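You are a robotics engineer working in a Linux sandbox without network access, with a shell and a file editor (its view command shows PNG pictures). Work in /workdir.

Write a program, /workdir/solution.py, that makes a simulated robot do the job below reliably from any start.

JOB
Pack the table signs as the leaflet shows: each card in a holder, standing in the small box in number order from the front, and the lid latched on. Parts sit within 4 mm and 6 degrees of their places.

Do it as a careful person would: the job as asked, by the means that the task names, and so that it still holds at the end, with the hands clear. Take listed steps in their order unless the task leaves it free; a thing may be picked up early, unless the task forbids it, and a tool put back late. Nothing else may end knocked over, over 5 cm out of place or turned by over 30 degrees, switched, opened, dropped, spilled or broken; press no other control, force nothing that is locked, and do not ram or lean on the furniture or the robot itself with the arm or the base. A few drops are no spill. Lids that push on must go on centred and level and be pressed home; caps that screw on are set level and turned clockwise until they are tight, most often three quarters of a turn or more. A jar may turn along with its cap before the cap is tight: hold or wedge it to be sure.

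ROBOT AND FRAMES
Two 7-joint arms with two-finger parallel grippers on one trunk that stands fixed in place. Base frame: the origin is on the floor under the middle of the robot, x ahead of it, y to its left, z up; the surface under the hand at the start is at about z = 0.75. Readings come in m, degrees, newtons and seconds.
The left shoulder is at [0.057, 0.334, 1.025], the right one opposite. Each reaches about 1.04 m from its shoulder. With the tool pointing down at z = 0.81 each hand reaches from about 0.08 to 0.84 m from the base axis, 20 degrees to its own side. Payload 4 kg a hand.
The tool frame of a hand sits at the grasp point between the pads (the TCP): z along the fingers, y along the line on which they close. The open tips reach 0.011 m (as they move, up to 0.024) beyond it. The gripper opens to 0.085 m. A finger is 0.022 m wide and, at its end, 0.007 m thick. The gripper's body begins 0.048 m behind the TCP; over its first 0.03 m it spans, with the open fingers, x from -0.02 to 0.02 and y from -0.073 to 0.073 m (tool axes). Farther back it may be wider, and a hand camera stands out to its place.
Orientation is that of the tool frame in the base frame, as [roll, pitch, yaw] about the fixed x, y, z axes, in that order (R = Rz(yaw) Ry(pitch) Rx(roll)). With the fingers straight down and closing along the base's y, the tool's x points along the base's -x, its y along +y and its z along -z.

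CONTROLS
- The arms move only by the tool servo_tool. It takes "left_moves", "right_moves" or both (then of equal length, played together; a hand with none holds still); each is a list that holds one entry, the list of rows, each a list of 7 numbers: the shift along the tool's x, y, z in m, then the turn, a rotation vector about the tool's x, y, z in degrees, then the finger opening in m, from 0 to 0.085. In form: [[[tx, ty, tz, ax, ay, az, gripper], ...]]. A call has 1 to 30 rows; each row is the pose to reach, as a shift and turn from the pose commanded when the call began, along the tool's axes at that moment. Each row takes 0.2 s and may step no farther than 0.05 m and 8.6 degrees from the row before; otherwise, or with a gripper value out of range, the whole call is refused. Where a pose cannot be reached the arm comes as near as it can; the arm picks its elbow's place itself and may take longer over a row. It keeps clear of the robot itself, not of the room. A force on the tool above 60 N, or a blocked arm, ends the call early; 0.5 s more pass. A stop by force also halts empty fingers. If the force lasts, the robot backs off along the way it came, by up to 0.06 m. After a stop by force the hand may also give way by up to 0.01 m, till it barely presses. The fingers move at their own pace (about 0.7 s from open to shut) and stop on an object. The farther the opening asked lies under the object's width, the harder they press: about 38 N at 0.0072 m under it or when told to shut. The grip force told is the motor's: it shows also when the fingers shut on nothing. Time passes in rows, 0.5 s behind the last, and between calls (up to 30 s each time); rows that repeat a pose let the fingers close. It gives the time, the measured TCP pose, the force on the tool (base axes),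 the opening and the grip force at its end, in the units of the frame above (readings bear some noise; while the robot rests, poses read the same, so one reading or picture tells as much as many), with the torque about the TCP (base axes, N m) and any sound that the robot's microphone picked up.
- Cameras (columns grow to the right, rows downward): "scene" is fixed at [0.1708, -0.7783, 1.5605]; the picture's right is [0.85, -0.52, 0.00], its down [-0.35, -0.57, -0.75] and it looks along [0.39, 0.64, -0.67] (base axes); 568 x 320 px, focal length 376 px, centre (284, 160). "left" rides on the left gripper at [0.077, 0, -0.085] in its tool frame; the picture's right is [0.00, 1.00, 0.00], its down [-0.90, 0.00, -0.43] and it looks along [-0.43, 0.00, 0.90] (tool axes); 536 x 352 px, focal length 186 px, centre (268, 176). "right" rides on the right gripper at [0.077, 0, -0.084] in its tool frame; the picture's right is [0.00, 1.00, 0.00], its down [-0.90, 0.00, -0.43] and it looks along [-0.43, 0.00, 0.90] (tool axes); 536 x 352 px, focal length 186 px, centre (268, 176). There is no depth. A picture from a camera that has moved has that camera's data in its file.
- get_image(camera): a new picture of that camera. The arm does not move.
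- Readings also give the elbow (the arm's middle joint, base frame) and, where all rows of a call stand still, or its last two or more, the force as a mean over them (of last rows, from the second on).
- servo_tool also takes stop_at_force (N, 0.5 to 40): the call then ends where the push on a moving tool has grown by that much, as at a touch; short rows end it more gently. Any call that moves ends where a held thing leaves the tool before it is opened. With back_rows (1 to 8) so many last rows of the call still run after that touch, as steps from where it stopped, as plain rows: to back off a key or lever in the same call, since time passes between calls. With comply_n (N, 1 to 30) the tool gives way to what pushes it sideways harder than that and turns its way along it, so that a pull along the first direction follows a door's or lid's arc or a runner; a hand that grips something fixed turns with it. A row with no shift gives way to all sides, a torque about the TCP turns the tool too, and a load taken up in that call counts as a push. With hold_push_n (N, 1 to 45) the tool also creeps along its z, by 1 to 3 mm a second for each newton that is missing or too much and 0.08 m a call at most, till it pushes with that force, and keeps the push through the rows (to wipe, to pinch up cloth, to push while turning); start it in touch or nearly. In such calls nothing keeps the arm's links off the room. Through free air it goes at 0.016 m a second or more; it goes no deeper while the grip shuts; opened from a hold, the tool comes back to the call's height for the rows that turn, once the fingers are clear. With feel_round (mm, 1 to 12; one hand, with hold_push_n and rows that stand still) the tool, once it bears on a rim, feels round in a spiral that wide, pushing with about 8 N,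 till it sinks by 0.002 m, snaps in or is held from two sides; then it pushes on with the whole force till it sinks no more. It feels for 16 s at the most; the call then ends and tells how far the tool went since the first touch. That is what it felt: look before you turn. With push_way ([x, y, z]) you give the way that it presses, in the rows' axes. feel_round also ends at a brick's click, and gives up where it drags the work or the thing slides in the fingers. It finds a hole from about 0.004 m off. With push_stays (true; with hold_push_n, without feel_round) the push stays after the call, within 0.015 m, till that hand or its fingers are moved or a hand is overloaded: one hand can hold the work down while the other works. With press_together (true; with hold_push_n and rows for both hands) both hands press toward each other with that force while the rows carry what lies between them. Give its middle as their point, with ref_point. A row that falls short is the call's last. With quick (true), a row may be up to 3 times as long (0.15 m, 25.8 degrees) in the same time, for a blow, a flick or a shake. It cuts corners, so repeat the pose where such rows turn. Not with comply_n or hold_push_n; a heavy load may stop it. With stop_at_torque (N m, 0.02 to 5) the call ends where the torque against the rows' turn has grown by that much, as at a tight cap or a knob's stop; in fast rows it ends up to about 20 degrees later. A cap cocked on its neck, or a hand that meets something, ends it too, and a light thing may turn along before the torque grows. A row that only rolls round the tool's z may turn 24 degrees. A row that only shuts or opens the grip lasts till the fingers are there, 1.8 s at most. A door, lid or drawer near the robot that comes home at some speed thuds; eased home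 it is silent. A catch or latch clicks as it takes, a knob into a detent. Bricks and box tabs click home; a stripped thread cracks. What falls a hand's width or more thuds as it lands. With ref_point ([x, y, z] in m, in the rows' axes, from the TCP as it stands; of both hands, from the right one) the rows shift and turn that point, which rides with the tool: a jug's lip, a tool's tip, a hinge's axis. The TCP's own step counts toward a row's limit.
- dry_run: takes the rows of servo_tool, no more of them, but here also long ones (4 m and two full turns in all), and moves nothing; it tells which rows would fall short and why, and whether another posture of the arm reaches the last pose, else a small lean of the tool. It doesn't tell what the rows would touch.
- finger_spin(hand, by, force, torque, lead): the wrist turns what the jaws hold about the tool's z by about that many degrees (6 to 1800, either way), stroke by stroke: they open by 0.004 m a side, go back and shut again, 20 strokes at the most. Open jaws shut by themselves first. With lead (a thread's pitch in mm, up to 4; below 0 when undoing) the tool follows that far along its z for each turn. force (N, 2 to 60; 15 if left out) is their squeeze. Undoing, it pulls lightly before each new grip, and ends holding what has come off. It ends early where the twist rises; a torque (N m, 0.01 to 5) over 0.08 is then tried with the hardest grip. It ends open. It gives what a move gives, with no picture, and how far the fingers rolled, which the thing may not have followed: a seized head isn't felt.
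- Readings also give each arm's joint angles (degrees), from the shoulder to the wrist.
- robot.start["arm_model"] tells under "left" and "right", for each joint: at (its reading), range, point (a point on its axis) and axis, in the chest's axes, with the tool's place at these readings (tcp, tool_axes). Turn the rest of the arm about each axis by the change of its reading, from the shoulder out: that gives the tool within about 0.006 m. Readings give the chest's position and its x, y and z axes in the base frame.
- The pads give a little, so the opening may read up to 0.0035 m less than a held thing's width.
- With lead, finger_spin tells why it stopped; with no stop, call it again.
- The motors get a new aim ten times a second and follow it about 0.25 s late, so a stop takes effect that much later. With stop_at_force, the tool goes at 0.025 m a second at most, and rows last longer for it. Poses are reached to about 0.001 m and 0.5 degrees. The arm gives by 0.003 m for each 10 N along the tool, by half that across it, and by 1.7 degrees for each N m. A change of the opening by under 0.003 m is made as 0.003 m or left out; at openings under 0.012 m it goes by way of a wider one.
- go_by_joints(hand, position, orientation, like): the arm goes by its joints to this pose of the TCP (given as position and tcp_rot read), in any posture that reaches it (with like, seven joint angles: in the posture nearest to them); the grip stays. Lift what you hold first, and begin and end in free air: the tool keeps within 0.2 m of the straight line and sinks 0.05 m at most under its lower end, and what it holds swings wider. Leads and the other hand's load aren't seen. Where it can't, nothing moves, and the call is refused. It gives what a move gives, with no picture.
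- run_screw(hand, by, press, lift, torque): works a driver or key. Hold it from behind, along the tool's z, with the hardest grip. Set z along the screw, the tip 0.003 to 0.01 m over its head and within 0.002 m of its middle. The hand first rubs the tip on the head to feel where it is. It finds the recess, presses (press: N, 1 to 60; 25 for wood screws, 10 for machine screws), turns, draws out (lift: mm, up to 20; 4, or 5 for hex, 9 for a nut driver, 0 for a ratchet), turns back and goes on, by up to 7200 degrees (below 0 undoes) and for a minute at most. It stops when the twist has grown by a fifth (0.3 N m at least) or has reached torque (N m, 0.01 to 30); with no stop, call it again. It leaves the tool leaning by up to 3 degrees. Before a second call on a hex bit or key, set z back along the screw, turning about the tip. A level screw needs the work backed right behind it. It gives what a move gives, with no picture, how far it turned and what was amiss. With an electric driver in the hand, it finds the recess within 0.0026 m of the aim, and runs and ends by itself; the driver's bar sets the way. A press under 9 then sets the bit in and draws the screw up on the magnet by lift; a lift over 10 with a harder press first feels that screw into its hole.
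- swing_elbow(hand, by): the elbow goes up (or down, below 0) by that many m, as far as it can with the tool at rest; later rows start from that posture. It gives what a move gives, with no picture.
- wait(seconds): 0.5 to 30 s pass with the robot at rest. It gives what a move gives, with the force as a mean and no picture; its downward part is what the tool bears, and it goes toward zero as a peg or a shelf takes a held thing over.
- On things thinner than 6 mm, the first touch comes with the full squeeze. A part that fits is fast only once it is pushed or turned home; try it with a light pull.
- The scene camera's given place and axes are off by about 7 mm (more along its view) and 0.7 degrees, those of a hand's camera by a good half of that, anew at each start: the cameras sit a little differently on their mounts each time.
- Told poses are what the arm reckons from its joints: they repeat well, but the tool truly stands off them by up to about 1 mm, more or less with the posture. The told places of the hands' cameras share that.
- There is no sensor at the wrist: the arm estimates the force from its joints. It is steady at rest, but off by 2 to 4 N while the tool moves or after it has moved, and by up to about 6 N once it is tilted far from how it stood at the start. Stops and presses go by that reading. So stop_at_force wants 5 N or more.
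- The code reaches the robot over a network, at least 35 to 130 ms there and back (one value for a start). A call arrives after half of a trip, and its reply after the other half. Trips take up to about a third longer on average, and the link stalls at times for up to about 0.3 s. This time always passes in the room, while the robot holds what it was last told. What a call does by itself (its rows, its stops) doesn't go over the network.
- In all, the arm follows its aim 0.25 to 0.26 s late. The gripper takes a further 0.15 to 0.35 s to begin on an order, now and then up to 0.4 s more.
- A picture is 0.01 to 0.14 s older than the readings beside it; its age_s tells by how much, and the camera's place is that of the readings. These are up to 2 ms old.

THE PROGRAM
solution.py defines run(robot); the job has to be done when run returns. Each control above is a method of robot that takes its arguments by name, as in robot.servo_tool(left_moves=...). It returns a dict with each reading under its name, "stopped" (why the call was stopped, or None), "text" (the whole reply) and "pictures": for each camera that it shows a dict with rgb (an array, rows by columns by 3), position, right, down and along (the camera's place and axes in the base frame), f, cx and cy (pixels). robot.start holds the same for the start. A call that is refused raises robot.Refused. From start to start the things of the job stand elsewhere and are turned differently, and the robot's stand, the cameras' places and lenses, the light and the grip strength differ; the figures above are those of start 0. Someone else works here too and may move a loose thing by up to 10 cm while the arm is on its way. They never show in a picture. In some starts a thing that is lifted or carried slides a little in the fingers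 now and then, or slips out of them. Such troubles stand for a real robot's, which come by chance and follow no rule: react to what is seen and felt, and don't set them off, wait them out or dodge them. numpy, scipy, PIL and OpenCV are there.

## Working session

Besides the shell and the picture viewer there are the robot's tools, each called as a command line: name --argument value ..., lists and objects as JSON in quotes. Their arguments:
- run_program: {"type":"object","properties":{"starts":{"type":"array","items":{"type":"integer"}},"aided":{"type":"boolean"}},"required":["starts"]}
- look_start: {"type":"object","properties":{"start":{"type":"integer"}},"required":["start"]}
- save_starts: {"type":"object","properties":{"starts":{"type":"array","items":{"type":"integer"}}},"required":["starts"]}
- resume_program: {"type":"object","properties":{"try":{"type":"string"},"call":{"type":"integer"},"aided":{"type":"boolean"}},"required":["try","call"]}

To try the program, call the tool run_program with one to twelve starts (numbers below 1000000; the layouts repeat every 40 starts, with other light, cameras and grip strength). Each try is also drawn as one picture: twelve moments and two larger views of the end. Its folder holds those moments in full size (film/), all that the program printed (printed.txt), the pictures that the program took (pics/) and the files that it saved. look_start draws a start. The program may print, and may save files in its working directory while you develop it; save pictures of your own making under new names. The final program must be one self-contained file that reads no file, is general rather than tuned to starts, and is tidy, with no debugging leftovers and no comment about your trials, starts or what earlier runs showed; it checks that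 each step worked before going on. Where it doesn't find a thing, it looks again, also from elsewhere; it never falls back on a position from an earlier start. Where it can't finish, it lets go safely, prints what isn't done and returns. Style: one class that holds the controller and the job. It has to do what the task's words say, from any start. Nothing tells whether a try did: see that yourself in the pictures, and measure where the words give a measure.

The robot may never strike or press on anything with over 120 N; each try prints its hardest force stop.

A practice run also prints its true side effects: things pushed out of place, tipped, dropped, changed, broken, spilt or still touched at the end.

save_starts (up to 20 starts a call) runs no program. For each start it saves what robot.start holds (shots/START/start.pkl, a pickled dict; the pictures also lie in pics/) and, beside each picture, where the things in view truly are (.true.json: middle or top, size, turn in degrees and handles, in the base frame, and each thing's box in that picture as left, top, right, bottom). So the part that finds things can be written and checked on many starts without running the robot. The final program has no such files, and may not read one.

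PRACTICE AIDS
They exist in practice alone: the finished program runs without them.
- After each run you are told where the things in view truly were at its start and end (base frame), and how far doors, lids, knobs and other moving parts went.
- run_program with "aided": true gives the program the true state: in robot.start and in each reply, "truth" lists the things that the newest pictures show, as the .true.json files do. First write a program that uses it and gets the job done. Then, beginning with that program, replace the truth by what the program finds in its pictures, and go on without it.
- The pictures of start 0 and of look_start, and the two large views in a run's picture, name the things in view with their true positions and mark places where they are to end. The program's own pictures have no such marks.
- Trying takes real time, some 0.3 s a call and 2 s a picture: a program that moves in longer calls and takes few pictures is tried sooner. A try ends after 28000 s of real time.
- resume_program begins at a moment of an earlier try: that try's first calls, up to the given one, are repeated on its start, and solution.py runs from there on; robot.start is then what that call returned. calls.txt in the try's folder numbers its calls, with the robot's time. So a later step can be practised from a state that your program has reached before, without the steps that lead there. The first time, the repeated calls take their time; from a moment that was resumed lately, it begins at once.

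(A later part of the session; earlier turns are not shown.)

View /workdir/v/m.png

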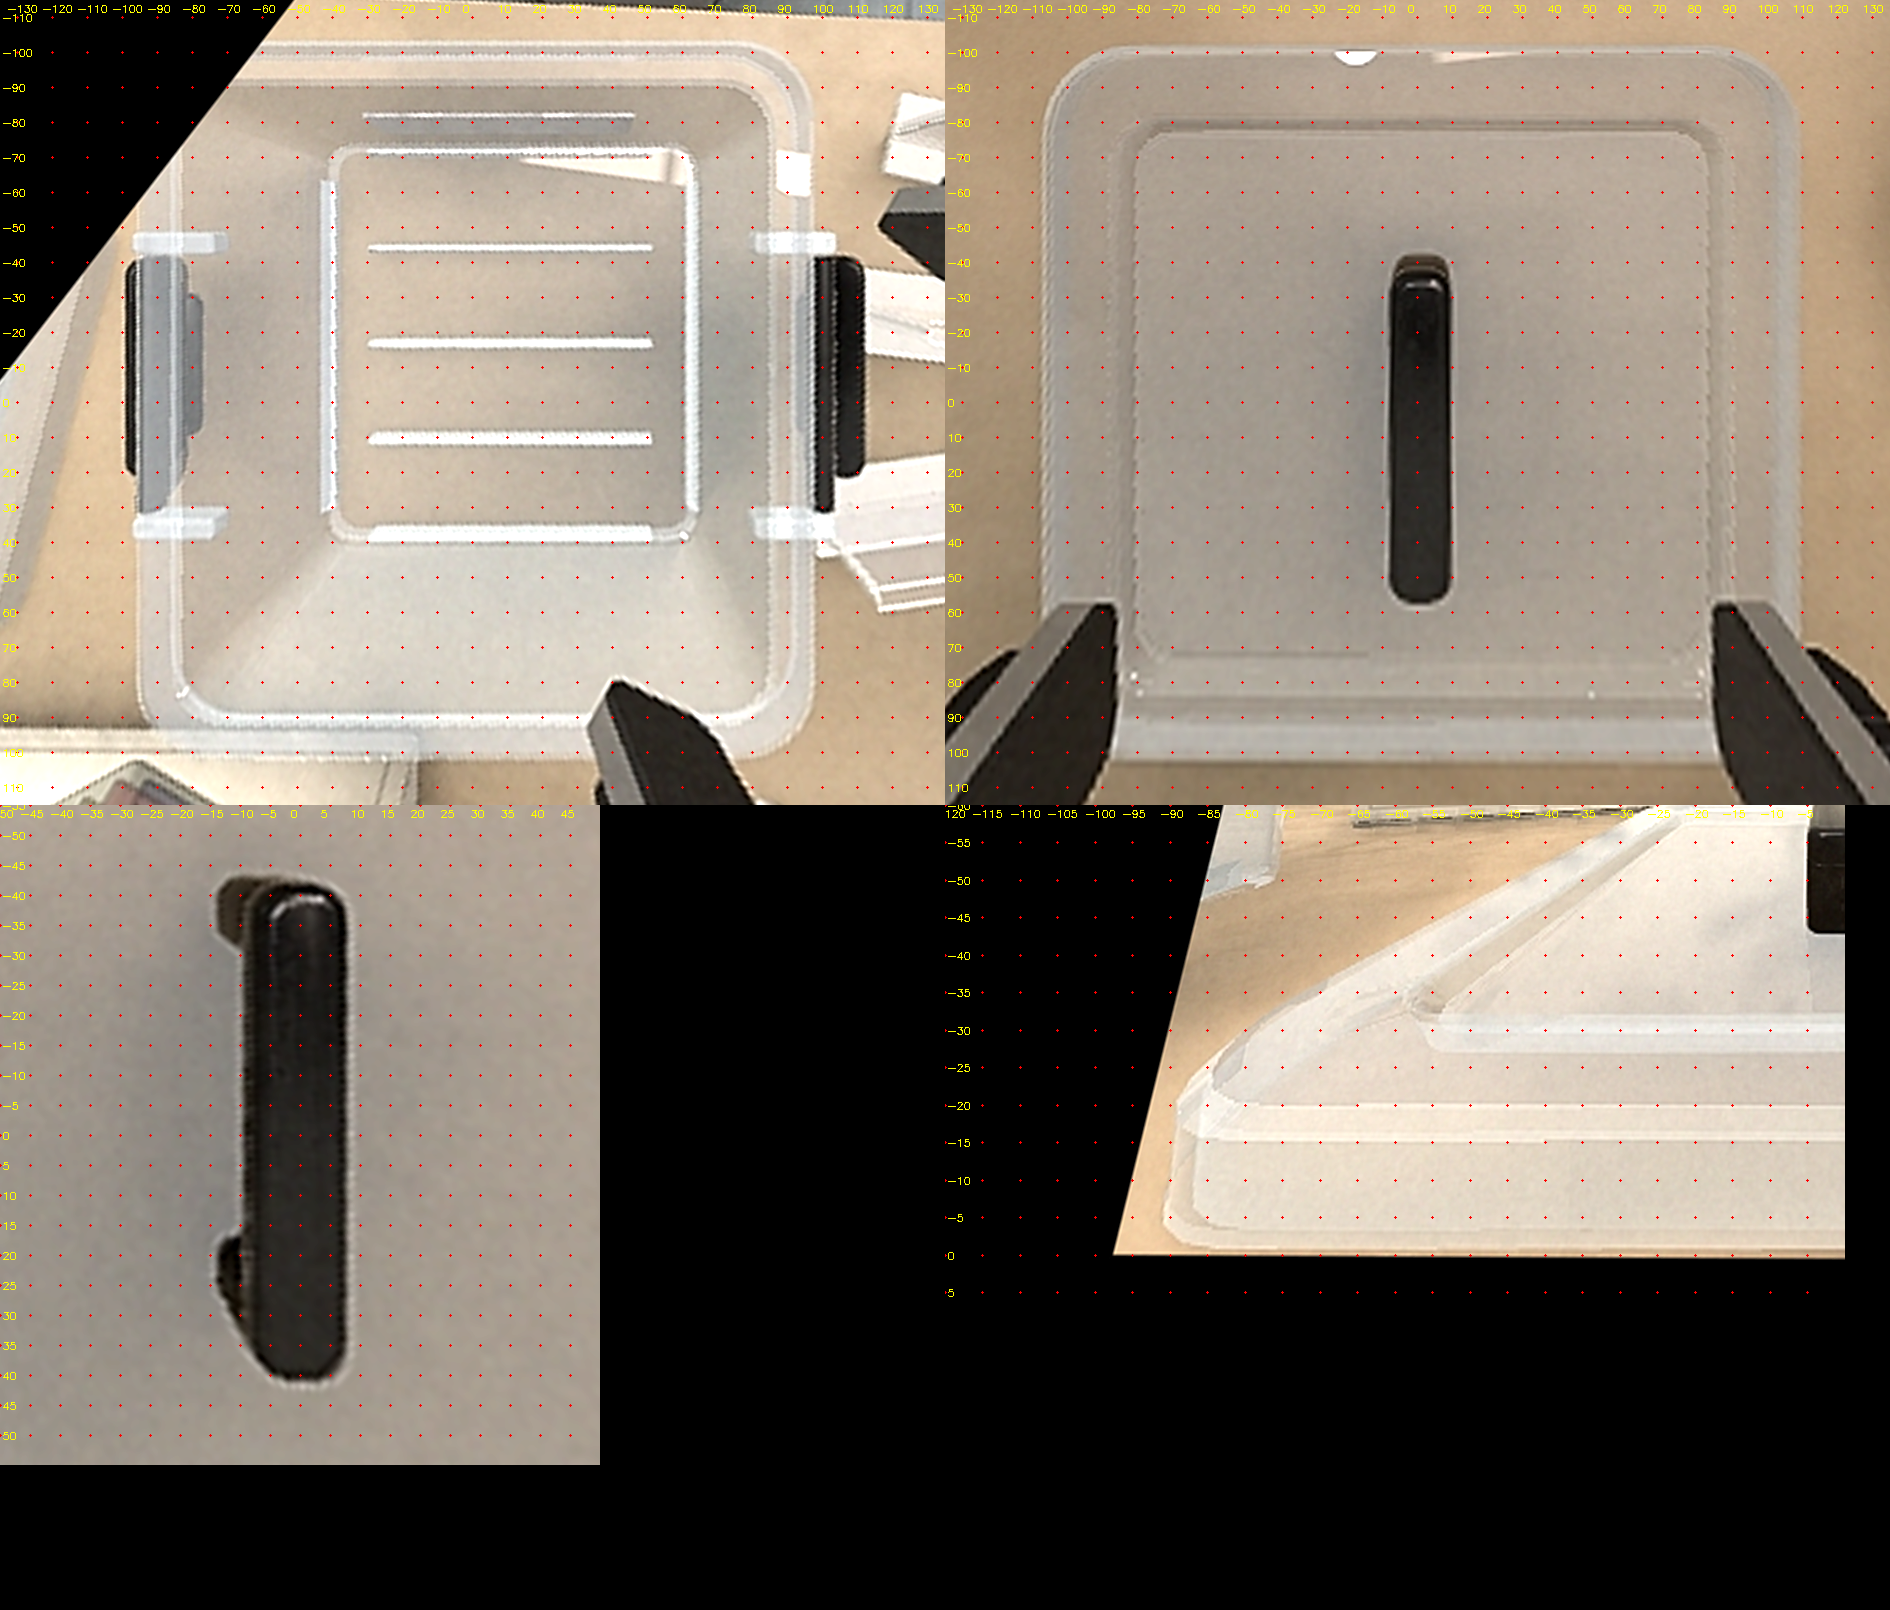

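```bash
cd /workdir; ls; ls dev runs v | head -120; cat dev/base.py
```

```text
dev
lay.py
lay2.py
mont.py
pics
rot.py
runs
shots
sn.py
solution.py
start0
up.py
v
dev:
ba.py
base.py
e1.py
e2.py
e3.py
fing.pkl
fing.py
t1.py
t2.py
util.py

runs:
003_start5
004_start0
005_start0
006_start12

v:
left.png
m.png
m2.png
right.png
scene.png
import numpy as np, cv2, pickle, time
from scipy.spatial.transform import Rotation as Rot

def rz(d):
    c,s=np.cos(np.radians(d)),np.sin(np.radians(d))
    return np.array([[c,-s,0],[s,c,0],[0,0,1.]])
def ry(d): return Rot.from_euler('y',d,degrees=True).as_matrix()
def rx(d): return Rot.from_euler('x',d,degrees=True).as_matrix()
DOWN=np.diag([-1.,1,-1])
def down(yaw=0,pitch=0,roll=0):
    """pitch>0: fingers lean forward (along the yawed x)"""
    return rz(yaw)@rx(roll)@ry(-pitch)@DOWN

class B:
    def __init__(s,robot):
        s.r=robot; s.last=robot.start; s.state=dict(robot.start); s.n=0
        s.grip={h:min(0.085,robot.start[h+'_finger_gap']) for h in('left','right')}
    def note(s,rep):
        s.last=rep; s.state.update({k:v for k,v in rep.items() if v is not None}); return rep
    def pose(s,h):
        return np.array(s.state[h+'_position'],float),Rot.from_euler('xyz',s.state[h+'_tcp_rot'],degrees=True).as_matrix()
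    def rows(s,h,p,R,grip,step,turn,hold=0):
        p0,R0=s.pose(h)
        d=R0.T@(np.array(p)-p0); rv=Rot.from_matrix(R0.T@R).as_rotvec(degrees=True)
        n=max(1,int(np.ceil(np.linalg.norm(d)/step)),int(np.ceil(np.linalg.norm(rv)/turn)))
        out=[[*(d*k/n),*(rv*k/n),grip] for k in range(1,n+1)]
        return [[float(v) for v in r] for r in out+[out[-1]]*hold]
    def move(s,h,p=None,R=None,grip=None,step=0.04,turn=8,hold=0,**kw):
        p0,R0=s.pose(h)
        p=p0 if p is None else np.array(p,float); R=R0 if R is None else R
        if grip is not None: s.grip[h]=grip
        while True:
            rows=s.rows(h,p,R,s.grip[h],step,turn,hold)
            rep=s.note(s.r.servo_tool(**{h+'_moves':[rows[:30]]},**kw))
            if rep['stopped']: print('STOP',h,rep['stopped'])
            if len(rows)<=30 or rep['stopped']: break
        q,Q=s.pose(h)
        print(f"mv {h} to {np.round(p,4)} err {np.round((q-p)*1000,1)} {np.degrees(Rot.from_matrix(Q.T@R).magnitude()):.1f} F {s.state[h+'_force']} gap {s.state[h+'_finger_gap']} gf {s.state[h+'_grip_force']} j {s.state[h+'_joint angles']} t {s.state['time_s']}")
        return rep
    def snap(s,cam,name=None):
        rep=s.note(s.r.get_image(camera=cam)); pic=rep['pictures'][cam]
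        s.n+=1
        pickle.dump(dict(pic=pic,truth=rep.get('truth'),state={k:v for k,v in s.state.items() if k not in('pictures',)}),open(f'snap_{s.n:03d}_{name or cam}.pkl','wb'))
        return pic
    def things(s,name):
        return [t for t in s.r.start['truth'] if t['name'].startswith(name)]
```

```bash
cd /workdir; cat dev/util.py; cat dev/fing.py; cat sn.py; cat mont.py; cat up.py
```

```text
import numpy as np, cv2, pickle, glob
from scipy.spatial.transform import Rotation as Rot
def load(d,n):
    return pickle.load(open(glob.glob(f'{d}/snap_{n:03d}_*.pkl')[0],'rb'))
def toolpose(st,h):
    return np.array(st[h+'_position'],float),Rot.from_euler('xyz',st[h+'_tcp_rot'],degrees=True).as_matrix()
def campose(pic):
    return np.array(pic['position']),np.array([pic['right'],pic['down'],pic['along']]).T
F=186.2;PP=np.array([267.5,175.5])
_cal={}
def calib(D,h):
    import fing,os
    if (D,h) not in _cal:
        M=pickle.load(open('/workdir/dev/fing.pkl','rb'))[0]
        g=cv2.cvtColor(cv2.imread(f'{D}/pics/000_{h}.png'),cv2.COLOR_BGR2GRAY).astype(float)
        x=fing.fit(g,M,None,(5,3,2,2))[0]
        _cal[D,h]=fing.cam(x)
    return _cal[D,h]
class V:
    def __init__(s,D,n):
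        d=load(D,n);s.d=d;s.rgb=d['pic']['rgb'];c,C=campose(d['pic'])
        s.h=min(('left','right'),key=lambda h:np.linalg.norm(toolpose(d['state'],h)[0]-c))
        s.p,s.R=toolpose(d['state'],s.h);ch,Ch=calib(D,s.h)
        s.c=s.p+s.R@ch;s.C=s.R@Ch
    def proj(s,P):
        q=(np.asarray(P)-s.c)@s.C;return PP+F*q[...,:2]/q[...,2:]
    def ray(s,uv): return s.C@np.r_[(np.array(uv)-PP)/F,1]
    def plane(s,o,ex,ey,xr,yr,ppm,grid=10,gain=1):
        X,Y=np.meshgrid(xr[0]+(np.arange((xr[1]-xr[0])*ppm)+.5)/ppm,yr[0]+(np.arange((yr[1]-yr[0])*ppm)+.5)/ppm)
        uv=s.proj(np.array(o)+X[...,None]*np.array(ex)/1000+Y[...,None]*np.array(ey)/1000).astype(np.float32)
        im=cv2.remap(np.ascontiguousarray(s.rgb[...,::-1]),uv[...,0],uv[...,1],cv2.INTER_CUBIC)
        im=np.clip(im*float(gain),0,255).astype(np.uint8)
        if grid:
            xs=[x for x in range(xr[0],xr[1]) if x%grid==0];ys=[y for y in range(yr[0],yr[1]) if y%grid==0]
            for x in xs:
                for y in ys: cv2.circle(im,(int((x-xr[0])*ppm),int((y-yr[0])*ppm)),1,(0,0,255),-1)
                cv2.putText(im,str(x),(int((x-xr[0])*ppm)-10,12),0,0.35,(0,255,255),1)
            for y in ys: cv2.putText(im,str(y),(2,int((y-yr[0])*ppm)+4),0,0.35,(0,255,255),1)
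        return im
def tile(ims,cols,out):
    h=max(i.shape[0] for i in ims); w=max(i.shape[1] for i in ims)
    R=-(-len(ims)//cols)
    M=np.zeros((R*h,cols*w,3),np.uint8)
    for k,i in enumerate(ims): M[k//cols*h:k//cols*h+i.shape[0],k%cols*w:k%cols*w+i.shape[1]]=i
    cv2.imwrite(out,M)
from util import *
from scipy.optimize import least_squares
from scipy.ndimage import map_coordinates, gaussian_filter1d
import scipy.sparse as sp
np.set_printoptions(precision=3,suppress=True,linewidth=170)
F=186.2;PP=np.array([267.5,175.5])
C0=Rot.from_euler('xyz',[-25.5,0,90],degrees=True).as_matrix();c0=np.array([0.0768,0,-0.0846])
def cam(x): return c0+x[:3]/1000, C0@Rot.from_rotvec(x[3:6],degrees=True).as_matrix()
def proj(x,P):
    c,C=cam(x);q=(P-c)@C;return PP+F*q[...,:2]/q[...,2:]
xref=np.array([6.3,-0.07,-3.75-0.4,0.26,-0.14,0.08])
def back(px,ax,val):
    uv=np.array([(px[0]+.5)/3.5-.5,(px[1]+.5)/3.5-.5+190]);c,C=cam(xref);d=C@np.r_[(uv-PP)/F,1]
    return c+d*(val-c[ax])/d[ax]
# light side is to the left when walking a->b in the picture (y down)
segs=[((679,86),(704,86),0,0.0097),((712,98),(722,150),1,-0.04265),((718,183),(659,335),1,-0.04265),
((549,238),(615,136),0,0.007),((420,306),(470,294),0,0.007),((130,544),(310,322),0,0.012),((456,467),(416,556),0,-0.012),
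((522,555),(500,450),0,0.0167),((632,360),(692,495),0,0.0167),((803,425),(868,425),2,-0.049),((885,429),(924,442),0,0.0097),((795,443),(797,429),0,0.0104)]
M0=np.array([[back(a,ax,v),back(b,ax,v)] for a,b,ax,v in segs])

NS=8
T=(np.arange(NS)+.5)/NS
def both(M): return np.concatenate([M,M[:,::-1]*[1,-1,1]])
def measure(g,x,M,reach):
    A=both(M);P=A[:,None,0]+T[None,:,None]*(A[:,None,1]-A[:,None,0])
    uv=proj(x,P);e=proj(x,A);d=e[:,1]-e[:,0];L=np.linalg.norm(d,axis=1);d/=L[:,None];n=np.c_[d[:,1],-d[:,0]]
    s=np.arange(-reach-2,reach+2.01,0.25)
    pr=0
    for k in (-1/3,0,1/3):
        Q=uv[:,:,None]+(d*L[:,None]*k/NS)[:,None,None]+s[:,None]*n[:,None,None]
        pr=pr+map_coordinates(g,[Q[...,1],Q[...,0]],order=1,mode='nearest')/3
    gr=gaussian_filter1d(pr,2.5,axis=-1,order=1)*4
    ins=(Q[...,1].max(-1)<351)
    lo=pr[...,np.clip(np.arange(len(s))-8,0,None)]
    sc=gr/(np.maximum(lo,15)+10);sc[...,:8]=0;sc[...,-8:]=0
    k=sc.argmax(-1)
    i,j=np.indices(k.shape)
    for _ in range(4):
        k=np.clip(k,2,len(s)-3);k=k+(gr[i,j,k+1]>gr[i,j,k])-(gr[i,j,k-1]>gr[i,j,k]).astype(int)
    a,b,c=gr[i,j,k-1],gr[i,j,k],gr[i,j,k+1]
    off=s[k]+0.25*np.clip(0.5*(a-c)/np.minimum(a-2*b+c,-1e-6),-1,1)
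    ok=ins&(b>8)
    return uv+off[...,None]*n[:,None],ok
def resid(x,M,obs):
    e=proj(x,both(M));d=e[:,1]-e[:,0];d/=np.linalg.norm(d,axis=1)[:,None];n=np.c_[d[:,1],-d[:,0]]
    return ((obs-e[:,None,0])*n[:,None]).sum(-1)-x[6]
def coarse(g,M):
    L=cv2.GaussianBlur(np.log(np.minimum(g,110)+15),(0,0),2.0);gy,gx=np.gradient(L)
    A=both(M);T3=np.array([.15,.5,.85]);P=A[:,None,0]+T3[None,:,None]*(A[:,None,1]-A[:,None,0])
    e=proj(np.zeros(7),A);d=e[:,1]-e[:,0];d/=np.linalg.norm(d,axis=1)[:,None];n=np.c_[d[:,1],-d[:,0]]
    a=np.arange(-13,13.1,1.0);Gd=np.stack(np.meshgrid(a,a,a),-1).reshape(-1,3)
    uv=proj(np.zeros(7),P[None]-Gd[:,None,None]/1000)
    u=np.clip(np.rint(uv[...,0]).astype(int),0,535);v=np.clip(np.rint(uv[...,1]).astype(int),0,351)
    sc=((gx[v,u]*n[:,0,None]+gy[v,u]*n[:,1,None])*(uv[...,1]<351)).sum((1,2))
    return np.r_[Gd[sc.argmax()],0,0,0,0]
def fit(g,M,x=None,reaches=(22,10,4,2)):
    x=coarse(g,M) if x is None else x
    for r in reaches:
        obs,ok=measure(g,x,M,r)
        x=least_squares(lambda x:np.r_[resid(x,M,obs)[ok],x/[4,4,4,.5,.5,.5,.3]*0.02*r],x,loss='cauchy',f_scale=0.1*r).x
    return x,obs,ok
if __name__=='__main__':
    G=[cv2.cvtColor(load('../runs/005_start0',16)['pic']['rgb'],cv2.COLOR_RGB2GRAY).astype(float)]
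    for k in range(40):
        d=pickle.load(open(f'../shots/{k}/start.pkl','rb'))
        G+=[cv2.cvtColor(d['pictures'][h]['rgb'],cv2.COLOR_RGB2GRAY).astype(float) for h in('left','right')]
    M=M0.copy();X=[None]*len(G);X[0]=np.r_[xref,0]
    for it in range(3):
        O=[fit(g,M,X[i],(5,3,2) if it==0 and i else (4,2)) for i,g in enumerate(G)]
        X=np.array([o[0] for o in O]);N=len(G)
        rms=np.array([np.median(np.abs(resid(o[0],M,o[1])[o[2]])) for o in O]);print('med',np.sort(rms)[[0,N//2,-5,-3,-2,-1]])
        def res(v):
            Mm=M0+v[7*N:].reshape(M0.shape)/1000;Xs=v[:7*N].reshape(N,7)
            r=[(resid(Xs[i],Mm,O[i][1])*O[i][2]).ravel() for i in range(N)]
            dM=v[7*N:].reshape(M0.shape)
            ex=np.r_[(Xs[0,:6]-xref)*[3,3,3,20,3,3]*.3,(Mm[1:3,:,1].ravel()+0.04265)*1000*3,dM.ravel()*0.01]
            return np.r_[np.concatenate(r),(Xs/[4,4,4,.4,.4,.4,.2]*0.1).ravel(),ex]
        v=np.r_[X.ravel(),((M-M0)*1000).ravel()];n1=len(M0)*2*NS
        S=sp.lil_matrix((len(res(v)),len(v)),dtype=int)
        for i in range(N):
            S[i*n1:(i+1)*n1,7*i:7*i+7]=1;S[N*n1+7*i:N*n1+7*i+7,7*i:7*i+7]=1
        S[:N*n1,7*N:]=1;S[N*n1+7*N:,7*N:]=1;S[N*n1+7*N:,:7]=1
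        from scipy.optimize._numdiff import approx_derivative,group_columns
        S=S.tocsr();gr=group_columns(S)
        for k in range(8):
            r=res(v);J=approx_derivative(res,v,method='2-point',sparsity=(S,gr))
            w=np.ones(len(r));w[:N*n1]=1/(1+(r[:N*n1]/0.2)**2)
            H=(J.T@sp.diags(w)@J).toarray();v=v-np.linalg.solve(H+1e-6*np.eye(len(v)),J.T@(w*r))
        X=v[:7*N].reshape(N,7);M=M0+v[7*N:].reshape(M0.shape)/1000
        print(X[:3],'\nmean L',X[1::2].mean(0),'R',X[2::2].mean(0),'sd',X.std(0))
    print(M.reshape(-1,6)*1000)
    R=np.array([np.where(O[i][2],resid(X[i],M,O[i][1]),np.nan) for i in range(N)])
    print(np.nanmedian(np.abs(R),axis=(0,2)))
    print(np.abs(X).max(0))
    pickle.dump((M,X),open('fing.pkl','wb'))
import cv2,numpy as np,sys,pickle,glob
# sn.py out cols scale dir n1 n2 ... [crop=x0,y0,x1,y1] [rot] [gain=]
out,cols,s,d=sys.argv[1],int(sys.argv[2]),float(sys.argv[3]),sys.argv[4]
crop=None;rot=False;gain=1;ims=[]
for a in sys.argv[5:]:
    if a.startswith('crop='): crop=list(map(int,a[5:].split(','))) if a[5:] else None; continue
    if a=='rot': rot=not rot; continue
    if a.startswith('gain='): gain=float(a[5:]); continue
    f=glob.glob(f'{d}/snap_{int(a):03d}_*.pkl')[0]
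    im=pickle.load(open(f,'rb'))['pic']['rgb'][...,::-1]
    if crop: im=im[crop[1]:crop[3],crop[0]:crop[2]]
    if rot: im=im[::-1,::-1]
    im=cv2.resize(np.ascontiguousarray(im),None,fx=s,fy=s,interpolation=cv2.INTER_CUBIC)
    im=np.clip(im*float(gain),0,255).astype(np.uint8)
    cv2.putText(im,f.split('/')[-1],(4,14),0,0.45,(0,255,255),1); ims.append(im)
h=max(i.shape[0] for i in ims); w=max(i.shape[1] for i in ims)
R=-(-len(ims)//cols)
M=np.zeros((R*h,cols*w,3),np.uint8)
for k,i in enumerate(ims): M[k//cols*h:k//cols*h+i.shape[0],k%cols*w:k%cols*w+i.shape[1]]=i
cv2.imwrite(out,M)
import cv2,numpy as np,sys
# mont.py out cols scale files...
out,cols,s=sys.argv[1],int(sys.argv[2]),float(sys.argv[3])
ims=[]
for f in sys.argv[4:]:
    im=cv2.imread(f); im=cv2.resize(im,None,fx=s,fy=s,interpolation=cv2.INTER_CUBIC if s>1 else cv2.INTER_AREA)
    cv2.putText(im,'/'.join(f.split('/')[-3:])[-40:],(4,14),0,0.45,(0,255,255),1); ims.append(im)
h=max(i.shape[0] for i in ims); w=max(i.shape[1] for i in ims)
R=-(-len(ims)//cols)
M=np.zeros((R*h,cols*w,3),np.uint8)
for k,i in enumerate(ims): M[k//cols*h:k//cols*h+i.shape[0],k%cols*w:k%cols*w+i.shape[1]]=i
cv2.imwrite(out,M)
import sys,cv2
# usage: up.py in out scale [x0 y0 x1 y1]
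a=sys.argv
im=cv2.imread(a[1])
if len(a)>4:
    x0,y0,x1,y1=map(int,a[4:8]); im=im[y0:y1,x0:x1]
s=float(a[3])
cv2.imwrite(a[2],cv2.resize(im,None,fx=s,fy=s,interpolation=cv2.INTER_CUBIC))
```

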